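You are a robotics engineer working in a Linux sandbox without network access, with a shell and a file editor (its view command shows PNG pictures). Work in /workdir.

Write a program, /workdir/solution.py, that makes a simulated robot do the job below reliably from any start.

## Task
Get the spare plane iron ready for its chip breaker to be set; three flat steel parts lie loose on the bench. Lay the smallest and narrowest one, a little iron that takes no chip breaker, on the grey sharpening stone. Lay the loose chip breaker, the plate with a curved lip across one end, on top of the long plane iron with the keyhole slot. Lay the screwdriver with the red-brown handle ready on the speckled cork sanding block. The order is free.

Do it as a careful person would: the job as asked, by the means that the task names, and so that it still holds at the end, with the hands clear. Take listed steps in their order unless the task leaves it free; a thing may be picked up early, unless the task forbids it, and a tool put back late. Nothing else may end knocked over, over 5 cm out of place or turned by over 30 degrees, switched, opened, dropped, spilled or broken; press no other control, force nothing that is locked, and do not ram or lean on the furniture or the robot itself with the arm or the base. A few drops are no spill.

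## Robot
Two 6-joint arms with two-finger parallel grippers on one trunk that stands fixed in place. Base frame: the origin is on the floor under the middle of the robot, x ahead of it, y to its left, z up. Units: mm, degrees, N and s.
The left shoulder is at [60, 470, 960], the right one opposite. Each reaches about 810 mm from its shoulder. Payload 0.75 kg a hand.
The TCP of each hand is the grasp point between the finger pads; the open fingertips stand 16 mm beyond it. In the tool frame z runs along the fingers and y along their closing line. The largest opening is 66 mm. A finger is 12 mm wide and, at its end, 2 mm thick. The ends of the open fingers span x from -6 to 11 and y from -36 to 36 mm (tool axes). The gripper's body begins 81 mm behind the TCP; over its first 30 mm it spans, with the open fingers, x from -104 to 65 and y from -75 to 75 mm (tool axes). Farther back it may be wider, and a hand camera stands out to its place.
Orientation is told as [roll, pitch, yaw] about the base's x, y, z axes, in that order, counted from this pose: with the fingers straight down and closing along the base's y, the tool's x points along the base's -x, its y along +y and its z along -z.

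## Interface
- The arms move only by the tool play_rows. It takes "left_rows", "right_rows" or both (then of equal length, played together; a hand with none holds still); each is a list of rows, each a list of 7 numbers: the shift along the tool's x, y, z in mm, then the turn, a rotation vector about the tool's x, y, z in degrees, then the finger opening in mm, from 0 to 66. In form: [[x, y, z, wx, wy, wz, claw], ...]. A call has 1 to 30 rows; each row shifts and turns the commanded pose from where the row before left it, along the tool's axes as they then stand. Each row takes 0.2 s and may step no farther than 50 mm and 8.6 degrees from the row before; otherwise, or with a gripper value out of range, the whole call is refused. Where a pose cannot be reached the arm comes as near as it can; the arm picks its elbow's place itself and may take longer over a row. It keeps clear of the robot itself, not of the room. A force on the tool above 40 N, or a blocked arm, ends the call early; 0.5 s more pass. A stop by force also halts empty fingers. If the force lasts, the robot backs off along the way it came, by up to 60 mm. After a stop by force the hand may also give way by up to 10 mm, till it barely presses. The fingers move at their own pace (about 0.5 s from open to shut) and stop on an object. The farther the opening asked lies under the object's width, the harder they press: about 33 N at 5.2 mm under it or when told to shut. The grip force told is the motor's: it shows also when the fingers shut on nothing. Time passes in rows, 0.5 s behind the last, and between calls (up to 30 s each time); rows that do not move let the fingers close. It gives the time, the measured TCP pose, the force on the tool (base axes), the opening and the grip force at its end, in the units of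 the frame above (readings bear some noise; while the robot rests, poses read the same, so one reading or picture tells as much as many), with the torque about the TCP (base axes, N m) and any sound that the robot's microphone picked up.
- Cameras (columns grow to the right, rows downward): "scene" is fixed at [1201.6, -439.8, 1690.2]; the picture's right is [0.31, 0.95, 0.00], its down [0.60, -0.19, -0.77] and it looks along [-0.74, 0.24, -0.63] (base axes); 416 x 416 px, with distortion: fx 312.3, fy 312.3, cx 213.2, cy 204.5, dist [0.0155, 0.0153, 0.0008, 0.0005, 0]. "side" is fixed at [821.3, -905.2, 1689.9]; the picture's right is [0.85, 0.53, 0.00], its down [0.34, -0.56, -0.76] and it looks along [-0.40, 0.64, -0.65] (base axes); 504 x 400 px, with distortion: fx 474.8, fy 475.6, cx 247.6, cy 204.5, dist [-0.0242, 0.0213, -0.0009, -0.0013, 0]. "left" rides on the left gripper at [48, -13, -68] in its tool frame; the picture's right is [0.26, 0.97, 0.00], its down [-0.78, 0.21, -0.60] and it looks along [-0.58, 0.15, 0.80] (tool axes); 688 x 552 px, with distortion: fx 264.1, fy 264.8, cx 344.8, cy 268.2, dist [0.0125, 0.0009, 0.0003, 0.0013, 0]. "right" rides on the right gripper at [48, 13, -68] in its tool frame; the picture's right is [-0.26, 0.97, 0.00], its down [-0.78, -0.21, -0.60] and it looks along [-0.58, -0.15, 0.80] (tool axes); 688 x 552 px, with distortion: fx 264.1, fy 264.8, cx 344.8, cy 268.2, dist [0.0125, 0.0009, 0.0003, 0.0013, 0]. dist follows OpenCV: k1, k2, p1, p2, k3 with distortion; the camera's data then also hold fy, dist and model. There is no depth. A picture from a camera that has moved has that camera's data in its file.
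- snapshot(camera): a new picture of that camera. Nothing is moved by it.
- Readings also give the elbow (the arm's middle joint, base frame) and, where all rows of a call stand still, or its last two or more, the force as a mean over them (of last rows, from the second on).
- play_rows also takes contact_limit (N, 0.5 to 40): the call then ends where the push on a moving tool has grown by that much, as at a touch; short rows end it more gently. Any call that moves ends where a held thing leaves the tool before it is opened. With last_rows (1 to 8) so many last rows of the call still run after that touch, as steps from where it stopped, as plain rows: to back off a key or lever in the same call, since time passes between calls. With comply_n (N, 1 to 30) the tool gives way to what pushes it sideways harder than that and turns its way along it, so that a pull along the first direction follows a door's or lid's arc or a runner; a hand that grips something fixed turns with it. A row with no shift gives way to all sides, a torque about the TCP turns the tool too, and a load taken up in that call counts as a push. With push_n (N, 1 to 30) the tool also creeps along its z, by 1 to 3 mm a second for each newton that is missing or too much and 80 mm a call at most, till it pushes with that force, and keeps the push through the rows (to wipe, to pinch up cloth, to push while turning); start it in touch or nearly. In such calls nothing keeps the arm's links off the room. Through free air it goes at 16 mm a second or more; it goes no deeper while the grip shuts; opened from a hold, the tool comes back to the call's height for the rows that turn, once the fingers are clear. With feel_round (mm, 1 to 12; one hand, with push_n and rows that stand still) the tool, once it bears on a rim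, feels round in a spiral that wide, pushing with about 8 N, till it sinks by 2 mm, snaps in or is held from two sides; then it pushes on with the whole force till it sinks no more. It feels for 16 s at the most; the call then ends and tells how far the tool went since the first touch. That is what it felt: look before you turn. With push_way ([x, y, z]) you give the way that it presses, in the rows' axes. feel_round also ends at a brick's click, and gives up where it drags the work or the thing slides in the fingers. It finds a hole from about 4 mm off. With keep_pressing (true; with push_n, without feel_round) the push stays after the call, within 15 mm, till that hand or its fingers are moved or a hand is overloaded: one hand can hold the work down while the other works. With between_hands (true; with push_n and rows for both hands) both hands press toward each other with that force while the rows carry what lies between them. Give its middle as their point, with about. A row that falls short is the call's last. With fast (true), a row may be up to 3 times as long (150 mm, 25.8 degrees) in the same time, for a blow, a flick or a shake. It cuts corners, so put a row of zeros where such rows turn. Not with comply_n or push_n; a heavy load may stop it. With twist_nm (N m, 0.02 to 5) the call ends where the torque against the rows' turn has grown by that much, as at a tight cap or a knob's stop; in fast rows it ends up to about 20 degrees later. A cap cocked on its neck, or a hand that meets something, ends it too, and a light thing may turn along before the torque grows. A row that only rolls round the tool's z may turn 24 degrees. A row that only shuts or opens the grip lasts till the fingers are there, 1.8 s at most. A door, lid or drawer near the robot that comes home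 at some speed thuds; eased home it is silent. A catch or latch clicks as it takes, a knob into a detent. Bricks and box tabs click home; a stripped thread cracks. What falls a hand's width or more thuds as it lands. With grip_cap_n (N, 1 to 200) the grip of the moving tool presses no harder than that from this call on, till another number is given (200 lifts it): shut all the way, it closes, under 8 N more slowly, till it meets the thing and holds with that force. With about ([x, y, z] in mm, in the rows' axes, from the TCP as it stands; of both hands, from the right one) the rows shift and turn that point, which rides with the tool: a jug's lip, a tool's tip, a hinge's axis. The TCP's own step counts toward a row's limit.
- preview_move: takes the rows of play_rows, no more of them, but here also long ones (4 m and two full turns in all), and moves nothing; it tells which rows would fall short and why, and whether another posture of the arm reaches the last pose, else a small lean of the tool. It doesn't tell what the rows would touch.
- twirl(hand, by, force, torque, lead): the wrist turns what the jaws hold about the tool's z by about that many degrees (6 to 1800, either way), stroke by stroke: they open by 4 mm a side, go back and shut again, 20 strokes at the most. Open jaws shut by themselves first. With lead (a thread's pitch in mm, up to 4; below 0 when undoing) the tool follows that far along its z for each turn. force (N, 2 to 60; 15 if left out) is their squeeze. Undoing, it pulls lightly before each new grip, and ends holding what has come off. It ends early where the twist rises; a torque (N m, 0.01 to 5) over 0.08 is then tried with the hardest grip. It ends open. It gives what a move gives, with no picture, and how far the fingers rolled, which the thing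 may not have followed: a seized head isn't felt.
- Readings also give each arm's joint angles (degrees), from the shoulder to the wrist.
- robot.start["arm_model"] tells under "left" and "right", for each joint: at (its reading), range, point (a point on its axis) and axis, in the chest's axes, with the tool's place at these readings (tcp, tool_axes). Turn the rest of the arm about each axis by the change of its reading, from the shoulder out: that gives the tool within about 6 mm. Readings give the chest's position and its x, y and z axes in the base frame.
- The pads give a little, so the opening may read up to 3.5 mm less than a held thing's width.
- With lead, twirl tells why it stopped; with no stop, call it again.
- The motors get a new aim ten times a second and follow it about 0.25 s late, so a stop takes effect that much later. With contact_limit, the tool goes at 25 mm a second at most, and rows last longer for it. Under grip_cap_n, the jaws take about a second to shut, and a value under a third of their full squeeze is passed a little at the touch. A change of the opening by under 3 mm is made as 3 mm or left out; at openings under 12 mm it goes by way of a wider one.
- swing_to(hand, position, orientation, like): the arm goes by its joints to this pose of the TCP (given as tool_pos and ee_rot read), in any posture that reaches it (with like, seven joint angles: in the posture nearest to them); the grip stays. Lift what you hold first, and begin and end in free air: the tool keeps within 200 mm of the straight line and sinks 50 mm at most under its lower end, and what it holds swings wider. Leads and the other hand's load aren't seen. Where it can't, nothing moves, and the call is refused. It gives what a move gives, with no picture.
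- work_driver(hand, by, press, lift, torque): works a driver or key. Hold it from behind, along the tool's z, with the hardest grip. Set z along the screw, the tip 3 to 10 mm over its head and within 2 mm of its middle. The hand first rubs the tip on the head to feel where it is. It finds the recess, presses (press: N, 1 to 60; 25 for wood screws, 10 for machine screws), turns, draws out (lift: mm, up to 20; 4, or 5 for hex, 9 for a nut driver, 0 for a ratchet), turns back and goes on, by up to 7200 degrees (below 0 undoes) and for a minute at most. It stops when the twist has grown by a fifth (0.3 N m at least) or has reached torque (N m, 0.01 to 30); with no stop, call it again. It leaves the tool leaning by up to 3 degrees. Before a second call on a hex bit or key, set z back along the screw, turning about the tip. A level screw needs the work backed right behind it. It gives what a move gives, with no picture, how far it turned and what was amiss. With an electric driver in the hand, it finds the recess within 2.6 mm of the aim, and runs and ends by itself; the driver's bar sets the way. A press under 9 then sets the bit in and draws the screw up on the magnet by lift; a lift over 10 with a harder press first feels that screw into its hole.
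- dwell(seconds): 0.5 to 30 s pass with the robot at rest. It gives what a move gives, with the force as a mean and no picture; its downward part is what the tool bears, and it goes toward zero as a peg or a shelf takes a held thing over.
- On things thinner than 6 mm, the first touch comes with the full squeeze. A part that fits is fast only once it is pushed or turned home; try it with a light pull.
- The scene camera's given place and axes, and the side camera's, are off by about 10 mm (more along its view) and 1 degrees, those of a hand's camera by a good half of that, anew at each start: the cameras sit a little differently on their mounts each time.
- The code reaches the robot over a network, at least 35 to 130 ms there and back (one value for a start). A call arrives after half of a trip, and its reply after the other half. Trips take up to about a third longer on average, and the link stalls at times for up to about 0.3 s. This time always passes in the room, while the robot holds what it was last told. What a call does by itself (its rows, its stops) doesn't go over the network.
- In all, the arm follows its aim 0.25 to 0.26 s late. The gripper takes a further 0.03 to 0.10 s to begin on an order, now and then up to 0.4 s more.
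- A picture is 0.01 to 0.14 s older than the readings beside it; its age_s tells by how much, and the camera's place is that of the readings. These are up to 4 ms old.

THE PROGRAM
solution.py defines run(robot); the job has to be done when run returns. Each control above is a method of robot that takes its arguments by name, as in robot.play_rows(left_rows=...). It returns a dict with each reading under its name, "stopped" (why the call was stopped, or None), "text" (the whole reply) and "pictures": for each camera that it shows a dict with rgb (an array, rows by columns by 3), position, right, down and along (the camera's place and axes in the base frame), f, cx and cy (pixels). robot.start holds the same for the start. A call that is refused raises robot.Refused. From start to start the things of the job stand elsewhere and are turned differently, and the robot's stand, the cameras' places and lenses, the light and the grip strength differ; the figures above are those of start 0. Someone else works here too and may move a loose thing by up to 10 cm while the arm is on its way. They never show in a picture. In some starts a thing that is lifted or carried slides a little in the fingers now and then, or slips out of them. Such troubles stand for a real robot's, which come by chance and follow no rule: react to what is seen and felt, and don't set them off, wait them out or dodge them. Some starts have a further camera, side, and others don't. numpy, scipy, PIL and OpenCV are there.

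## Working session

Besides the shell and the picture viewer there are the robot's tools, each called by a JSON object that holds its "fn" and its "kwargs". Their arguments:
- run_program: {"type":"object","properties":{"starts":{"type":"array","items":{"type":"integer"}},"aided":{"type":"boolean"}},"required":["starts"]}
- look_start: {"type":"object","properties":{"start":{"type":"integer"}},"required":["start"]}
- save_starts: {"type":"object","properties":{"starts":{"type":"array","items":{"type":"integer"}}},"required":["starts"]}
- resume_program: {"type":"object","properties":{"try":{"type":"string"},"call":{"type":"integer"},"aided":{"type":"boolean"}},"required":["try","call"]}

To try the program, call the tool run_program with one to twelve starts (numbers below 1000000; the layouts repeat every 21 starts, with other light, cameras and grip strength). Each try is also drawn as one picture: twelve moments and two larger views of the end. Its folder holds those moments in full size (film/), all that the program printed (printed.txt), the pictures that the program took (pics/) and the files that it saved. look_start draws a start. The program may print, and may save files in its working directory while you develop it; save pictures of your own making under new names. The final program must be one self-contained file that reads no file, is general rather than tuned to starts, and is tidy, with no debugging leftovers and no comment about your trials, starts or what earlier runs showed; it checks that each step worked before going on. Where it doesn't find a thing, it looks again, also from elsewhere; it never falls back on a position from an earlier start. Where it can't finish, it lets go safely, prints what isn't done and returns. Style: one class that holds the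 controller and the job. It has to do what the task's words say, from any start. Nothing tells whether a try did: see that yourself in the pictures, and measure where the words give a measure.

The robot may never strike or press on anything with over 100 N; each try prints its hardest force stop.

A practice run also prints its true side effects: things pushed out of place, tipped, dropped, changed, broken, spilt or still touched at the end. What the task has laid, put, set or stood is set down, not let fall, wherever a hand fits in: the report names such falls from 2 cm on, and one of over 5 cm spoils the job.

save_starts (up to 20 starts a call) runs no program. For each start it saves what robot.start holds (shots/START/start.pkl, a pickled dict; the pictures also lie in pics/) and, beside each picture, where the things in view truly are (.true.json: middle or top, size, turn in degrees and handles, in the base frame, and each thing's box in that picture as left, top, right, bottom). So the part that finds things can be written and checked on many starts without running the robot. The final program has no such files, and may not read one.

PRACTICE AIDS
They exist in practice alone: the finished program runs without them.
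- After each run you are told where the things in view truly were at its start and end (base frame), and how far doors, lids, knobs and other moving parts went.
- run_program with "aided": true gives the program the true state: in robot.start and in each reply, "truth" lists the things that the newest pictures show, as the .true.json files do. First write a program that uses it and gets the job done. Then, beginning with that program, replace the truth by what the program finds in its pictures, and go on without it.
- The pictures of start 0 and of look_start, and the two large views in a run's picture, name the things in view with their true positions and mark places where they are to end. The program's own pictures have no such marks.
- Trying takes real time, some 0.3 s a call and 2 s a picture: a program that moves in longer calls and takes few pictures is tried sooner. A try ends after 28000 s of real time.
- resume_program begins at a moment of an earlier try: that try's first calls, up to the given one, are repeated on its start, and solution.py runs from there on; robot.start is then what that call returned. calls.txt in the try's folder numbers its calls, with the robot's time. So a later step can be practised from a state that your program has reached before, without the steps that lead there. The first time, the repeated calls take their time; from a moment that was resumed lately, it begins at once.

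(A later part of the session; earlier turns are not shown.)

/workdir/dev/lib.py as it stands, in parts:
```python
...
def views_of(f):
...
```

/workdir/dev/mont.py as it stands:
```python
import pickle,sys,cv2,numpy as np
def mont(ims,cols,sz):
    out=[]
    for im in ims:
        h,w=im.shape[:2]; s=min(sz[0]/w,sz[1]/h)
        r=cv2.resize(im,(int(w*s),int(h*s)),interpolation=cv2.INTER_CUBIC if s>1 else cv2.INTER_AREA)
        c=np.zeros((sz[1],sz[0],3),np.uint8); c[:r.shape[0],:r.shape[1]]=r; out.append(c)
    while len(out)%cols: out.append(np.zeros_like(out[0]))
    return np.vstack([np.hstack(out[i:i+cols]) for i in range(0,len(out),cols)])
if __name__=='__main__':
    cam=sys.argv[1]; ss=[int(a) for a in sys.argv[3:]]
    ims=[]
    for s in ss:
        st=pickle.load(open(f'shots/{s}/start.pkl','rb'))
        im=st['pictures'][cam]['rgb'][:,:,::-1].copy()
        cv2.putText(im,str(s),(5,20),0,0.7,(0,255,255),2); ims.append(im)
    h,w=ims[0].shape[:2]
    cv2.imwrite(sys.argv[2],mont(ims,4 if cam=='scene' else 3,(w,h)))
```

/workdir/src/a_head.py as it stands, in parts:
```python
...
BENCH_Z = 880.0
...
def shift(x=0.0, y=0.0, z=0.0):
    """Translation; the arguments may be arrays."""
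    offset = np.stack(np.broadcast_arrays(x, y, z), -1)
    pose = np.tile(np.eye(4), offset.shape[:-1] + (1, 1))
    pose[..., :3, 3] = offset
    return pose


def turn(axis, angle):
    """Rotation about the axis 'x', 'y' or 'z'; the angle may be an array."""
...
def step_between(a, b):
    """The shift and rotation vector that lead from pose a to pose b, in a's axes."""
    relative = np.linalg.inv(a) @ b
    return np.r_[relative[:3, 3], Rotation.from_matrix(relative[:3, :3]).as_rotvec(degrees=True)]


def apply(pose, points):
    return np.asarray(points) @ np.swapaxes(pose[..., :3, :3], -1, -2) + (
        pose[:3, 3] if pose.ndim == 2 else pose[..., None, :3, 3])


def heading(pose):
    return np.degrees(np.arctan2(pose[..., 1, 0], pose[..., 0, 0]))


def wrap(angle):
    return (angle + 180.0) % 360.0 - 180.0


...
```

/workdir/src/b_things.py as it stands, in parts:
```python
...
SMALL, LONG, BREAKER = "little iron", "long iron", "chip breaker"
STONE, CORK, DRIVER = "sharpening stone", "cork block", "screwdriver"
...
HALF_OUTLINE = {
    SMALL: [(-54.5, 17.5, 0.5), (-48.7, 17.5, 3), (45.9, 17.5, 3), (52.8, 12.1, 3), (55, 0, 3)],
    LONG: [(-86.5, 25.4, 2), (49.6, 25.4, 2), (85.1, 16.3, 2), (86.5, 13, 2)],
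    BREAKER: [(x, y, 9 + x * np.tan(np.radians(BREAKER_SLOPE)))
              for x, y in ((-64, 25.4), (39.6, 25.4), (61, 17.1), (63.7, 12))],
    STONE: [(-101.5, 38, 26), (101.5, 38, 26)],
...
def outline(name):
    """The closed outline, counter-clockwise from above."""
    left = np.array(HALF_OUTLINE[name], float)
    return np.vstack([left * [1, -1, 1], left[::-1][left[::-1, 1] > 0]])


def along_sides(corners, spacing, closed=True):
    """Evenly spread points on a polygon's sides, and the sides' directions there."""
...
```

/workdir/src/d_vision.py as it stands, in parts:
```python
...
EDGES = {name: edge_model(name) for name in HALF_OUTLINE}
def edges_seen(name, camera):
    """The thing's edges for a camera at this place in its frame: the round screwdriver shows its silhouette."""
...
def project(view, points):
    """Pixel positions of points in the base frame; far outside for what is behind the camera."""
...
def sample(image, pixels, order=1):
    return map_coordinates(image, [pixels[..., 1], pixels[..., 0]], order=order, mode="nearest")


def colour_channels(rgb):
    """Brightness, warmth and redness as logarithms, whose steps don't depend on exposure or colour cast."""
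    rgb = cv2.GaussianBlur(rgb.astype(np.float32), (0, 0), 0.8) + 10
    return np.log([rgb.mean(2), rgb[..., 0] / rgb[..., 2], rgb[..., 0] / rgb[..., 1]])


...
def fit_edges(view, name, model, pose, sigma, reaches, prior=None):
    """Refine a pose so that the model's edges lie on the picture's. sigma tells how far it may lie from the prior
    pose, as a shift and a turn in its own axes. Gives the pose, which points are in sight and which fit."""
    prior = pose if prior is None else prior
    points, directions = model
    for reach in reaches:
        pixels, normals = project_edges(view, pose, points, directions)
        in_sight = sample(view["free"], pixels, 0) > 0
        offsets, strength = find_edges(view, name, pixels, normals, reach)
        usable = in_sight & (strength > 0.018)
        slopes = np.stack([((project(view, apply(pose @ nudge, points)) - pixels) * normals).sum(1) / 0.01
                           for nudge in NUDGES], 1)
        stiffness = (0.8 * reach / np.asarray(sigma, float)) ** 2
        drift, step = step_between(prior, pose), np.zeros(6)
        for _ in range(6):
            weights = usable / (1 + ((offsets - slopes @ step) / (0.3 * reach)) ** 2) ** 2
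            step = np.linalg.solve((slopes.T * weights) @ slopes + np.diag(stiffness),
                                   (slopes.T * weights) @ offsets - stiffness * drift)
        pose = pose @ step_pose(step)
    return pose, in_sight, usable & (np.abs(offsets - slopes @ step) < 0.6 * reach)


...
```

```bash
cd /workdir/src; cat > e_find.py <<'E'

def inner_points(name):
    """Points well inside the thing's top, beside any holes."""
    if name == DRIVER:
        return np.array([(x, y, 12 + 0.07 * x) for x in range(14, 64, 4) for y in (-6, 0, 6)], float)
    length, width, _ = np.abs(outline(name)).max(0)
    x, y = np.array(list(itertools.product(np.linspace(-0.7, 0.6, 16) * length, (-0.62 * width, 0.62 * width)))).T
    return np.c_[x, y, np.interp(x, *np.array(HALF_OUTLINE[name])[:, ::2].T)]


def has_its_colour(view, name, pose):
    """Whether the surface at this pose stands out from the wood around it as the thing's does."""
    points, directions = along_sides(outline(name), 5.0)
    inside, around = (project(view, apply(pose, p))
                      for p in (inner_points(name), points + 9 * np.cross(directions, [0, 0, 1])))
    inside, around = (p[sample(view["free"], p, 0) > 0] for p in (inside, around))
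    if min(len(inside), len(around)) < 6:
        return False
    brightness, warmth, redness = (np.median(sample(c, inside)) - np.median(sample(c, around)) for c in view["channels"])
    grain = np.median(np.hypot(*(sample(view["channels"][0], inside + e) - sample(view["channels"][0], inside - e)
                                 for e in 0.5 * np.eye(2))))
    if name == DRIVER:
        return redness > 0.18
    if name == CORK:
        return brightness > 0.08 and redness > 0.02 and grain > 0.01
    if name == STONE:
        return warmth < -0.15 and grain > 0.01
    return warmth < -0.03 or brightness > 0.3


def refine(view, name, pose, slack, tilt=2.0, check_colour=True):
    """Fit a thing that lies within about slack of this pose. Gives its pose and how well it fits, from 0 to 1."""
    camera = (np.linalg.inv(pose) @ view["camera"])[:3, 3]
    points, directions = edges_seen(name, camera)
    if name == BREAKER:
        points, directions = points[points[:, 0] > -46], directions[points[:, 0] > -46]
    if (sample(view["free"], project(view, apply(pose, points)), 0) > 0).mean() < 0.25:
        return pose, 0.0
    widest = np.clip(slack * view["f"] / np.linalg.norm(camera), 4, 30)
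    reaches = np.r_[widest, np.geomspace(widest, 2, 5)]
    sigma = [1.5 * slack, 1.5 * slack, slack, tilt / 3 if name == DRIVER else tilt, tilt, 0.7 * slack]
    fitted, in_sight, fits = fit_edges(view, name, (points, directions), pose, sigma, reaches)
    crosswise = np.abs(directions[:, 0]) < 0.9
    if in_sight.mean() < 0.35 or (in_sight & crosswise).sum() < 7 or (in_sight & ~crosswise).sum() < 14:
        return pose, 0.0
    change = step_between(pose, fitted)
    if np.linalg.norm(change[3:5]) > 4 * tilt or abs(change[2]) > 3 * slack:
        return pose, 0.0
    if check_colour and not has_its_colour(view, name, fitted):
        return pose, 0.0
    shares = [fits[group].sum() / (in_sight & group).sum() for group in (crosswise, ~crosswise)]
    return fitted, min(np.mean(shares), 0.75 + 0.35 * in_sight.mean())


def likeness(name, channels, seen):
    """How much each pixel of a bench map looks like the thing rather than like the wood."""
    light = seen & (channels[0] > np.percentile(channels[0][seen], 80) - 0.7)
    brightness, warmth, redness = (c - np.median(c[light]) for c in channels)
    if name == DRIVER:
        value = (redness - 0.1) / 0.2
    elif name == CORK:
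        value = np.minimum(redness / 0.06, brightness / 0.25)
    else:
        value = (0.8 * np.maximum(brightness - 0.1, 0) - warmth / 0.22) * (brightness > -0.7)
    return np.where(seen, np.clip(value, -0.2, 1), 0.3).astype(np.float32)


def candidates(view, name, centre, span, count):
    """The likeliest poses of a thing on the bench within span of centre, by its colour and outline."""
    cell = 2.5
    corners = outline(name)[outline(name)[:, 0] > -12] if name == DRIVER else outline(name)
    radius = int(np.linalg.norm(corners[:, :2], axis=1).max() * 1.12 / cell) + 6
    xs, ys = (c + cell * np.arange(-(s // cell) - radius, s // cell + radius + 1) for c, s in zip(centre, span))
    x, y = np.meshgrid(xs, ys)
    plane = np.stack([x, y, np.full_like(x, BENCH_Z + corners[:, 2].mean())], -1)
    pixels = project(view, plane)
    rays = view["camera"][:3, 3] - plane
    seen = (sample(view["free"], pixels, 0) > 0) & (rays[..., 2] > 0.3 * np.linalg.norm(rays, axis=-1))
    if seen.sum() < 300:
        return []
    like = likeness(name, [sample(cv2.GaussianBlur(c, (0, 0), 1), pixels) for c in view["channels"]], seen)
    best, best_yaw = -np.inf, 0
    for yaw, scale in itertools.product(range(0, 360 if name == DRIVER else 180, 6), (0.9, 1.0, 1.1)):
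        body = np.zeros((2 * radius + 1,) * 2, np.uint8)
        polygon = apply(turn("z", yaw), corners)[:, :2] * scale / cell + radius
        cv2.fillPoly(body, [np.rint(8 * polygon).astype(np.int32)], 1, shift=3)
        rim = cv2.dilate(body, cv2.getStructuringElement(cv2.MORPH_ELLIPSE, (9, 9))) - body
        score = cv2.matchTemplate(like, (body / body.sum() - rim / rim.sum()).astype(np.float32), cv2.TM_CCORR)
        best, best_yaw = np.maximum(best, score), np.where(score > best, yaw, best_yaw)
    poses = []
    while len(poses) < count and best.max() > 0.2:
        row, column = np.unravel_index(best.argmax(), best.shape)
        poses.append(shift(xs[column + radius], ys[row + radius], BENCH_Z) @ turn("z", best_yaw[row, column]))
        best[max(row - 7, 0):row + 8, max(column - 7, 0):column + 8] = 0
    return poses


def detect(view, name, centre, span, tilt=2.0):
    """Search the bench for a thing. Gives its pose and how well it fits."""
    best = (None, 0.0)
    for pose in candidates(view, name, centre, span, 5):
        for yaw in (0, 180) if name in (SMALL, LONG, BREAKER) else (0,):
            for slack in (7, 14):
                best = max(best, refine(view, name, pose @ turn("z", yaw), slack, tilt), key=lambda fit: fit[1])
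        if best[1] > 0.93:
            break
    return best

E
python - <<'E'
s=open('/workdir/src/d_vision.py').read()
s=s.replace("usable = in_sight & (strength > 0.018)","usable = in_sight & (strength > (0.025 if name == CORK else 0.035))")
open('/workdir/src/d_vision.py','w').write(s)
E
cd ../dev; cat > t5.py <<'E'
from lib import *
import collections
C=collections.Counter(); t0=time.time(); nd=0
for f in sorted(glob.glob('/workdir/runs/%s*/log.pkl'%sys.argv[1])):
    for k,v in enumerate(views_of(f)):
        for n,P in v['truth'].items():
            sv=v['tag'].startswith('survey')
            if not sv and n not in v['tag']: continue
            px=project(v,apply(P,EDGES[n][0])); d=P[:3,3]-v['camera'][:3,3]; vis=(sample(v['free'],px,0)>0).mean(); el=-d[2]/np.linalg.norm(d)
            Q,q=detect(v,n,(540,0) if sv else P[:2,3]+[30,-40],(260,560) if sv else(130,130),3.); nd+=1
            if Q is None: e=(999,999)
            else: e=(np.linalg.norm(Q[:2,3]-P[:2,3]),abs(wrap(heading(Q)-heading(P))) if n not in(STONE,CORK) else abs(wrap(2*(heading(Q)-heading(P))))/2)
            good=e[0]<40 and e[1]<15
            key='ok' if good and q>.8 else 'FALSE' if not good and q>.7 else 'miss' if vis>.8 and el>.55 else 'unseen'
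            C[n,key]+=1
            if key in('FALSE','miss'): print(f[22:-8],k,v['tag'],n,key,'q%.2f vis%.2f el%.2f'%(q,vis,el),np.round(e))
print(sorted(C.items()),(time.time()-t0)/nd)
E
python t5.py 007
```

```text
t0 1 survey0 little iron miss q0.56 vis1.00 el0.82 [224.  22.]
t0 3 survey1 long iron FALSE q0.75 vis0.08 el0.90 [178. 150.]
t0 10 high screwdriver screwdriver miss q0.73 vis1.00 el0.73 [1. 0.]
t0 11 low screwdriver screwdriver miss q0.70 vis1.00 el0.67 [5. 0.]
t12 1 survey0 chip breaker miss q0.62 vis1.00 el0.76 [228. 116.]
t12 10 high screwdriver screwdriver miss q0.70 vis1.00 el0.58 [9. 2.]
t15 1 survey0 little iron miss q0.52 vis0.82 el0.86 [259.  24.]
t15 3 survey1 long iron FALSE q0.80 vis0.07 el0.91 [188. 150.]
t2 1 survey0 little iron miss q0.67 vis0.92 el0.71 [347. 103.]
t2 3 survey1 little iron FALSE q0.70 vis0.00 el0.70 [311. 101.]
t2 10 high screwdriver screwdriver miss q0.75 vis1.00 el0.60 [6. 2.]
t2 11 low screwdriver screwdriver miss q0.45 vis1.00 el0.57 [6. 2.]
t8 0 survey0 screwdriver miss q0.76 vis1.00 el0.90 [26.  1.]
t8 1 survey0 long iron miss q0.58 vis0.87 el0.88 [164. 153.]
t8 3 survey1 long iron FALSE q0.78 vis0.00 el0.88 [166. 153.]
t8 10 high screwdriver screwdriver miss q0.79 vis1.00 el0.84 [7. 3.]
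t8 11 low screwdriver screwdriver miss q0.67 vis1.00 el0.77 [2. 3.]
t9 10 high screwdriver screwdriver miss q0.67 vis1.00 el0.67 [8. 0.]
t9 11 low screwdriver screwdriver miss q0.61 vis1.00 el0.59 [17.  0.]
[(('chip breaker', 'miss'), 1), (('chip breaker', 'ok'), 18), (('chip breaker', 'unseen'), 17), (('cork block', 'ok'), 24), (('cork block', 'unseen'), 6), (('little iron', 'FALSE'), 1), (('little iron', 'miss'), 3), (('little iron', 'ok'), 19), (('little iron', 'unseen'), 13), (('long iron', 'FALSE'), 3), (('long iron', 'miss'), 1), (('long iron', 'ok'), 16), (('long iron', 'unseen'), 10), (('screwdriver', 'miss'), 10), (('screwdriver', 'ok'), 6), (('screwdriver', 'unseen'), 20), (('sharpening stone', 'ok'), 21), (('sharpening stone', 'unseen'), 9)] 0.3871677716573079
```

```bash
cd /workdir; ls; ls src dev runs; wc -l src/*; cat src/a_head.py src/b_things.py
```

```text
dev
pics
runs
shots
solution.py
src
start0
tmp
dev:
ba.py
exp_collect.py
exp_head.py
fing.py
fing2.py
fing3.py
fit.py
geo.py
kin.py
lay.py
lib.py
mont.py
mounts.py
orth.py
pm.py
st.py
summ.py
t1.py
t2.py
t3.py
t4.py
t5.py
tplan.py

runs:
003_start1
004_start1
005_start1
006_start5
007_start0
007_start12
007_start15
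007_start2
007_start8
007_start9

src:
a_head.py
b_things.py
c_plan.py
d_vision.py
e_find.py
m_motion.py
   99 src/a_head.py
   63 src/b_things.py
  123 src/c_plan.py
  188 src/d_vision.py
  108 src/e_find.py
   65 src/m_motion.py
  646 total
"""Lay the little iron on the stone, the chip breaker on the long iron and the screwdriver on the cork block.

Lengths are in mm and angles in degrees. A pose is a 4 x 4 matrix in the base frame. A thing's own frame has its
origin on the surface under its middle, x along its length (away from the edge, lip or blade) and z up.
"""
import itertools

import cv2
import numpy as np
from scipy.ndimage import map_coordinates
from scipy.spatial import ConvexHull
from scipy.spatial.transform import Rotation

HANDS = ("left", "right")
BENCH_Z = 880.0

# The arms: shoulders, link lengths and the range of the six joints (the elbow is 0 when stretched).
SHOULDER = {"left": np.array([60.0, 470.0, 960.0]), "right": np.array([60.0, -470.0, 960.0])}
UPPER_ARM, FOREARM, WRIST_TO_TCP = 305.85, 300.0, 199.74
JOINT_LOW = np.array([-170.0, -88.0, 28.0, -165.0, 8.0, -168.0])
JOINT_HIGH = np.array([170.0, 78.0, 160.0, 165.0, 118.0, 168.0])

# The hands, in the tool frame.
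FINGERS_DOWN = np.diag([-1.0, 1.0, -1.0, 1.0])
TIP = np.array([8.2, 0.0, 16.0])  # between the fingertips' corners on the camera's side
TIP_WIDTH, TIP_THICKNESS = 9.7, 2.3
FULL_OPENING = 66.0


# ---------------------------------------------------------------- poses and kinematics

def shift(x=0.0, y=0.0, z=0.0):
    """Translation; the arguments may be arrays."""
    offset = np.stack(np.broadcast_arrays(x, y, z), -1)
    pose = np.tile(np.eye(4), offset.shape[:-1] + (1, 1))
    pose[..., :3, 3] = offset
    return pose


def turn(axis, angle):
    """Rotation about the axis 'x', 'y' or 'z'; the angle may be an array."""
    angle = np.radians(angle)
    i, j = {"x": (1, 2), "y": (2, 0), "z": (0, 1)}[axis]
    pose = np.tile(np.eye(4), angle.shape + (1, 1))
    pose[..., i, i] = pose[..., j, j] = np.cos(angle)
    pose[..., j, i], pose[..., i, j] = np.sin(angle), -np.sin(angle)
    return pose


def step_pose(step):
    """The pose of a shift and a rotation vector."""
    pose = shift(*step[:3])
    pose[:3, :3] = Rotation.from_rotvec(step[3:], degrees=True).as_matrix()
    return pose


def step_between(a, b):
    """The shift and rotation vector that lead from pose a to pose b, in a's axes."""
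    relative = np.linalg.inv(a) @ b
    return np.r_[relative[:3, 3], Rotation.from_matrix(relative[:3, :3]).as_rotvec(degrees=True)]


def apply(pose, points):
    return np.asarray(points) @ np.swapaxes(pose[..., :3, :3], -1, -2) + (
        pose[:3, 3] if pose.ndim == 2 else pose[..., None, :3, 3])


def heading(pose):
    return np.degrees(np.arctan2(pose[..., 1, 0], pose[..., 0, 0]))


def wrap(angle):
    return (angle + 180.0) % 360.0 - 180.0


def forward(hand, q):
    return (shift(*SHOULDER[hand]) @ turn("z", q[0]) @ turn("y", q[1]) @ shift(z=UPPER_ARM) @ turn("y", q[2])
            @ shift(z=FOREARM) @ turn("z", q[3]) @ turn("y", q[4]) @ turn("z", q[5]) @ shift(z=WRIST_TO_TCP))


def inverse(hand, tool):
    """Joint angles for tool poses, elbow up. Out of reach the elbow's angle is 0."""
    wrist = tool[..., :3, 3] - WRIST_TO_TCP * tool[..., :3, 2] - SHOULDER[hand]
    base = np.degrees(np.arctan2(wrist[..., 1], wrist[..., 0]))
    cosine = np.clip(((wrist ** 2).sum(-1) - UPPER_ARM ** 2 - FOREARM ** 2) / (2 * UPPER_ARM * FOREARM), -1, 1)
    elbow = np.arccos(cosine)
    shoulder = np.degrees(np.arctan2(np.hypot(wrist[..., 0], wrist[..., 1]), wrist[..., 2])
                          - np.arctan2(FOREARM * np.sin(elbow), UPPER_ARM + FOREARM * cosine))
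    elbow = np.degrees(elbow)
    m = turn("y", -shoulder - elbow) @ turn("z", -base) @ tool
    rest = np.degrees([np.arctan2(m[..., 1, 2], m[..., 0, 2]), np.arccos(np.clip(m[..., 2, 2], -1, 1)),
                       np.arctan2(m[..., 2, 1], -m[..., 2, 0])])
    return np.stack([base, shoulder, elbow, *rest], -1)


def hand_pose(x, y, z, direction, tilt):
    """The tool with its fingertips at x, y, z, leaning by tilt so that the fingers point towards direction."""
    return shift(x, y, z) @ turn("z", direction) @ turn("y", -np.asarray(tilt)) @ FINGERS_DOWN @ shift(*-TIP)


# ---------------------------------------------------------------- the things

SMALL, LONG, BREAKER = "little iron", "long iron", "chip breaker"
STONE, CORK, DRIVER = "sharpening stone", "cork block", "screwdriver"
JOBS = {SMALL: STONE, BREAKER: LONG, DRIVER: CORK}
PLACE_HEIGHT = {STONE: 26.0, LONG: 2.0, CORK: 30.0}

# Half outlines as (x, y, z) along the left side: of the top face, or for the screwdriver of its axis and radius.
BREAKER_SLOPE = 5.3
HALF_OUTLINE = {
    SMALL: [(-54.5, 17.5, 0.5), (-48.7, 17.5, 3), (45.9, 17.5, 3), (52.8, 12.1, 3), (55, 0, 3)],
    LONG: [(-86.5, 25.4, 2), (49.6, 25.4, 2), (85.1, 16.3, 2), (86.5, 13, 2)],
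    BREAKER: [(x, y, 9 + x * np.tan(np.radians(BREAKER_SLOPE)))
              for x, y in ((-64, 25.4), (39.6, 25.4), (61, 17.1), (63.7, 12))],
    STONE: [(-101.5, 38, 26), (101.5, 38, 26)],
    CORK: [(-55, 31, 30), (55, 31, 30)],
    DRIVER: [(x, r, 10 + 0.07 * x) for x, r in (
        (-73, 6), (-61, 6), (-49, 3), (-24.2, 3), (-24, 7), (-11.7, 7), (-10.5, 10.5), (-1, 9.2), (13, 13),
        (27, 14.4), (45, 15.6), (57, 14.9), (67, 14), (73, 5))],
}
# How each part is gripped: where along it, its width there, and the fingertips' height over its support.
GRIP_X = {SMALL: 0.0, BREAKER: 0.0, DRIVER: 30.0}
GRIP_WIDTH = {SMALL: 35.0, BREAKER: 50.8, DRIVER: 31.0}
GRIP_Z = {SMALL: 0.0, BREAKER: 2.5, DRIVER: 4.0}
# The points of a part that have to lie over its target.
FOOTING = {
    SMALL: [(x, y, 0) for x in (-55, 55) for y in (-17.5, 17.5)],
    BREAKER: [(-64, 0, 0), (30, 0, 0)],
    DRIVER: [(-5, 0, 0), (50, 0, 0)],
}


def outline(name):
    """The closed outline, counter-clockwise from above."""
    left = np.array(HALF_OUTLINE[name], float)
    return np.vstack([left * [1, -1, 1], left[::-1][left[::-1, 1] > 0]])


def along_sides(corners, spacing, closed=True):
    """Evenly spread points on a polygon's sides, and the sides' directions there."""
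    corners = np.asarray(corners, float)
    points, directions = [], []
    for a, b in zip(corners, np.roll(corners, -1, 0) if closed else corners[1:]):
        length = np.linalg.norm(b - a)
        count = int(length / spacing + 0.3)
        points += [a + (b - a) * (i + 0.5) / count for i in range(count)]
        directions += [(b - a) / length] * count
    return np.reshape(points, (-1, 3)), np.reshape(directions, (-1, 3))


def bulk(name):
    """Points on the thing's upper rims, for keeping clear of it."""
    points = along_sides(outline(name), 6.0)[0]
    if name == DRIVER:
        points[:, 2] += 0.8 * np.abs(points[:, 1])
    if name == STONE:
        points = np.vstack([points, along_sides(outline(name) * [1.16, 1.21, 0.7], 8.0)[0]])
    return points


BULK = {name: bulk(name) for name in HALF_OUTLINE}
```

```bash
cd /workdir; cat src/c_plan.py src/m_motion.py
```

```text
# ---------------------------------------------------------------- planning

def grip_pose(part, side, tilt, offset):
    """The tool in the part's frame: the fingers point along it (side 0) or against it (side 180)."""
    return hand_pose(GRIP_X[part] + offset, 0.0, GRIP_Z[part], side, tilt)


def excess(value, scale):
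    return (np.maximum(value, 0.0) / scale) ** 2


def strain(hand, tools):
    """What tool poses cost the arm: little at ease, much near full stretch, infinite beyond a joint's range."""
    q = inverse(hand, tools)
    cost = excess(52 - q[..., 2], 13) + excess(25 - q[..., 4], 12) + excess(np.abs(q[..., 5]) - 130, 30)
    return np.where(((q > JOINT_LOW) & (q < JOINT_HIGH)).all(-1), cost, np.inf)


def free_gaps(tools, half_width, obstacles):
    """The room for each finger (at -y and +y) beside a part of this half width, less the finger's own thickness."""
    x, y, z = np.moveaxis(apply(np.linalg.inv(tools), obstacles), -1, 0)
    depth = np.maximum(TIP[2] - z, 0)
    beside = (x < TIP[0] + 0.22 * depth + 5) & (x > TIP[0] - TIP_WIDTH - 0.34 * depth - 5) & (z < TIP[2] + 4)
    room = np.where(beside & (depth < 100), np.abs(y) - half_width - TIP_THICKNESS - 0.42 * depth, np.inf)
    return np.stack([np.where(y * side > 0, room, np.inf).min(-1) for side in (-1, 1)], -1)


def body_clearance(hand, tools, obstacles):
    """The least distance from the gripper's body and camera to the obstacles and the bench."""
    camera = np.array([48.0, -13.0 if hand == "left" else 13.0, -68.0])
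    local = apply(np.linalg.inv(tools), obstacles)
    to_body = np.linalg.norm(local - np.clip(local, [-104, -75, -200], [65, 75, -81]), axis=-1).min(-1)
    to_camera = np.linalg.norm(local - camera, axis=-1).min(-1) - 22
    heights = apply(tools, [camera, (65, 0, -81), (-104, 0, -81)])[..., 2] - BENCH_Z - [22, 0, 0]
    return np.minimum(np.minimum(to_body, to_camera), heights.min(-1))


def pose_cost(hand, tools, part, obstacles):
    """The cost of gripping or releasing the part at these tool poses."""
    cost = strain(hand, tools)
    for index in np.array_split(np.flatnonzero(np.isfinite(cost)), cost.size // 500 + 1):
        chosen = tools.reshape(-1, 4, 4)[index]
        gaps = free_gaps(chosen, GRIP_WIDTH[part] / 2, obstacles)
        clearance = body_clearance(hand, chosen, obstacles)
        cost.flat[index] += excess(11 - gaps, 3).sum(-1) + np.where(clearance > 8, excess(25 - clearance, 10), np.inf)
    return cost


def goal_poses(part):
    """Ways for a part to lie on its target, in the target's frame, and what each costs."""
    target = JOBS[part]
    if part == BREAKER:
        return shift([-8.0, 8.0], 0.0, PLACE_HEIGHT[target]) @ turn("z", [0.0, 180.0]), np.array([0.0, 8.0])
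    grid = itertools.product(range(-40, 41, 10), (-8, 0, 8), range(0, 360, 10))
    x, y, yaw = np.array(list(grid), float).T
    footing = np.array(FOOTING[part])
    poses = shift(x, y, PLACE_HEIGHT[target]) @ turn("z", yaw) @ shift(-footing[:, 0].mean())
    margin = (np.array(HALF_OUTLINE[target][1][:2]) - np.abs(apply(poses, footing)[..., :2])).min((1, 2))
    cost = excess(margin.max() - margin, 7) + (x / 40) ** 2 + np.sin(np.radians(yaw)) ** 2
    return poses[margin > 6], cost[margin > 6]


GOALS = {part: goal_poses(part) for part in JOBS}


def grip_options(part):
    """The ways to hold a part, as (side, tilt, offset), and what each costs."""
    offsets = (-10, 0, 10) if part == DRIVER else (-30, -20, -10, 0, 10, 20, 30)
    options = np.array(list(itertools.product((0, 180), range(5, 46, 5), offsets)), float)
    return options, excess(options[:, 1] - 10, 14) + (options[:, 2] / 15) ** 2


def plan_goal(hand, part, grips, target_pose, obstacles):
    """For each grip the cheapest way to lay the part on its target: its cost and its index in GOALS."""
    poses, cost = GOALS[part]
    total = cost + pose_cost(hand, (target_pose @ poses)[None] @ grips[:, None], part, obstacles)
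    return total.min(1), total.argmin(1)


def relay_spots(part, bench, obstacles):
    """Poses for the part on known bench, away from everything else, and what each costs."""
    hull = ConvexHull(bench)
    half = np.abs(outline(part)).max(0)[:2]
    grid = itertools.product(bench[:, 0].min() + half[1] + np.arange(2, 120, 10), range(-120, 181, 12), range(0, 360, 15))
    x, y, yaw = np.array(list(grid)).T
    poses = shift(x, y, BENCH_Z) @ turn("z", yaw)
    corners = apply(poses, outline(part))[..., :2]
    inside = -(corners @ hull.equations[:, :2].T + hull.equations[:, 2]).max((1, 2))
    poses, inside = poses[inside > 0], inside[inside > 0]
    apart = np.array([np.linalg.norm(np.maximum(np.abs(apply(np.linalg.inv(pose), obstacles)[:, :2]) - half, 0),
                                     axis=1).min() for pose in poses])
    return poses[apart > 8], (excess(25 - apart, 8) + excess(15 - inside, 12))[apart > 8]


def plan(part, poses, bench):
    """Choose how to move a part: (cost, hand, grip, spot). With a spot it is laid on the bench there, to be taken
    afresh; without, it goes straight to its target."""
    target = JOBS[part]
    others = {name: apply(pose, BULK[name]) for name, pose in poses.items() if name != part}
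    obstacles = np.vstack(list(others.values()))
    around_target = np.vstack([points for name, points in others.items() if name != target] + [np.zeros((1, 3))])
    options, option_cost = grip_options(part)
    grips = grip_pose(part, *options.T)
    pick = {hand: option_cost + pose_cost(hand, poses[part] @ grips, part, obstacles) for hand in HANDS}
    lay = {hand: plan_goal(hand, part, grips, poses[target], around_target)[0] for hand in HANDS}
    plans = [((pick[hand] + lay[hand]).min(), hand, options[(pick[hand] + lay[hand]).argmin()], None) for hand in HANDS]
    relay_cost = 3.0
    if min(plan[0] for plan in plans) > relay_cost + min(pick[hand].min() for hand in HANDS):
        spots, spot_cost = relay_spots(part, bench, obstacles)
        if len(spots):
            tools = spots[:, None] @ grips
            strains = {hand: strain(hand, tools) for hand in HANDS}
            onward = np.min([option_cost + lay[hand] + strains[hand] for hand in HANDS], axis=(0, 2))
            for hand in HANDS:
                total = pick[hand] + strains[hand] + (relay_cost + spot_cost + onward)[:, None]
                best = np.argsort(total, axis=None)[:300]
                spot, grip = np.unravel_index(best, total.shape)
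                total = (pick[hand][grip] + pose_cost(hand, tools[spot, grip], part, obstacles)
                         + (relay_cost + spot_cost + onward)[spot])
                plans.append((total.min(), hand, options[grip[total.argmin()]], spots[spot[total.argmin()]]))
    return min(plans, key=lambda plan: plan[0])


# ---------------------------------------------------------------- the controller

class Job:
    def __init__(self, robot):
        self.robot = robot
        self.reading = robot.start
        self.command = {}
        self.claw = {hand: FULL_OPENING for hand in HANDS}
        # How far each joint's command has to lead it against friction, going backward and going forward.
        self.lead = {hand: np.array([[-0.2, -2.8, -1.0, -0.2, -0.7, -0.3], [0.2, 0.2, 0.6, 0.2, 0.2, 0.3]])
                     for hand in HANDS}

    def tool(self, hand):
        pose = shift(*self.reading[hand + "_tool_pos"])
        pose[:3, :3] = Rotation.from_euler("xyz", self.reading[hand + "_ee_rot"], degrees=True).as_matrix()
        return pose @ FINGERS_DOWN

    def swing(self, hand, pose):
        angles = Rotation.from_matrix((pose @ FINGERS_DOWN)[:3, :3]).as_euler("xyz", degrees=True)
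        self.reading = self.robot.swing_to(hand=hand, position=pose[:3, 3].tolist(), orientation=angles.tolist())
        self.command[hand] = pose

    def play(self, hand, commands, rest=1):
        rows, last = [], self.command[hand]
        for pose in commands:
            step = step_between(last, pose)
            count = int(max(np.linalg.norm(step[:3]) / 45, np.linalg.norm(step[3:]) / 8)) + 1
            for i in range(count, 0, -1):
                part = step_between(last, pose) / i
                rows.append([*part.tolist(), self.claw[hand]])
                last = last @ step_pose(part)
        rows += [[0.0] * 6 + [self.claw[hand]]] * rest
        for first in range(0, len(rows), 30):
            self.reading = self.robot.play_rows(**{hand + "_rows": rows[first:first + 30]})
            if self.reading["stopped"] or "out of reach" in self.reading["text"]:
                print("STOP", self.reading["stopped"], self.reading["text"][-300:])
                self.swing(hand, shift(z=10) @ self.tool(hand))
                return False
        self.command[hand] = last
        return True

    def move(self, hand, *waypoints, pace=30.0):
        """Go through the waypoints in straight lines, with the commands leading the joints against friction."""
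        path = [self.tool(hand)]
        for goal in waypoints:
            start, step = path[-1], step_between(path[-1], goal)
            count = int(max(np.linalg.norm(step[:3]), 5 * np.linalg.norm(step[3:])) / pace) + 1
            path += [start @ step_pose(step * (i + 1) / count) for i in range(count)]
        joints = inverse(hand, np.array(path))
        lead = inverse(hand, self.command[hand]) - joints[0]
        back, ahead = self.lead[hand]
        anchor, way, commands = joints[0], np.zeros(6), []
        for q in joints[1:]:
            moved = np.abs(q - anchor) > [0.03, 0.15, 0.1, 0.08, 0.1, 0.1]
            way = np.where(moved, np.sign(q - anchor), way)
            lead = np.where(way > 0, ahead, np.where(way < 0, back, lead))
            anchor = np.where(moved, q, anchor)
            commands.append(forward(hand, q + lead))
        if not self.play(hand, commands):
            return False
        short = joints[-1] - inverse(hand, self.tool(hand))
        for joint in np.flatnonzero(way):
            self.lead[hand][int(way[joint] > 0), joint] += 0.7 * np.clip(short[joint], -1, 1)
        return True
```

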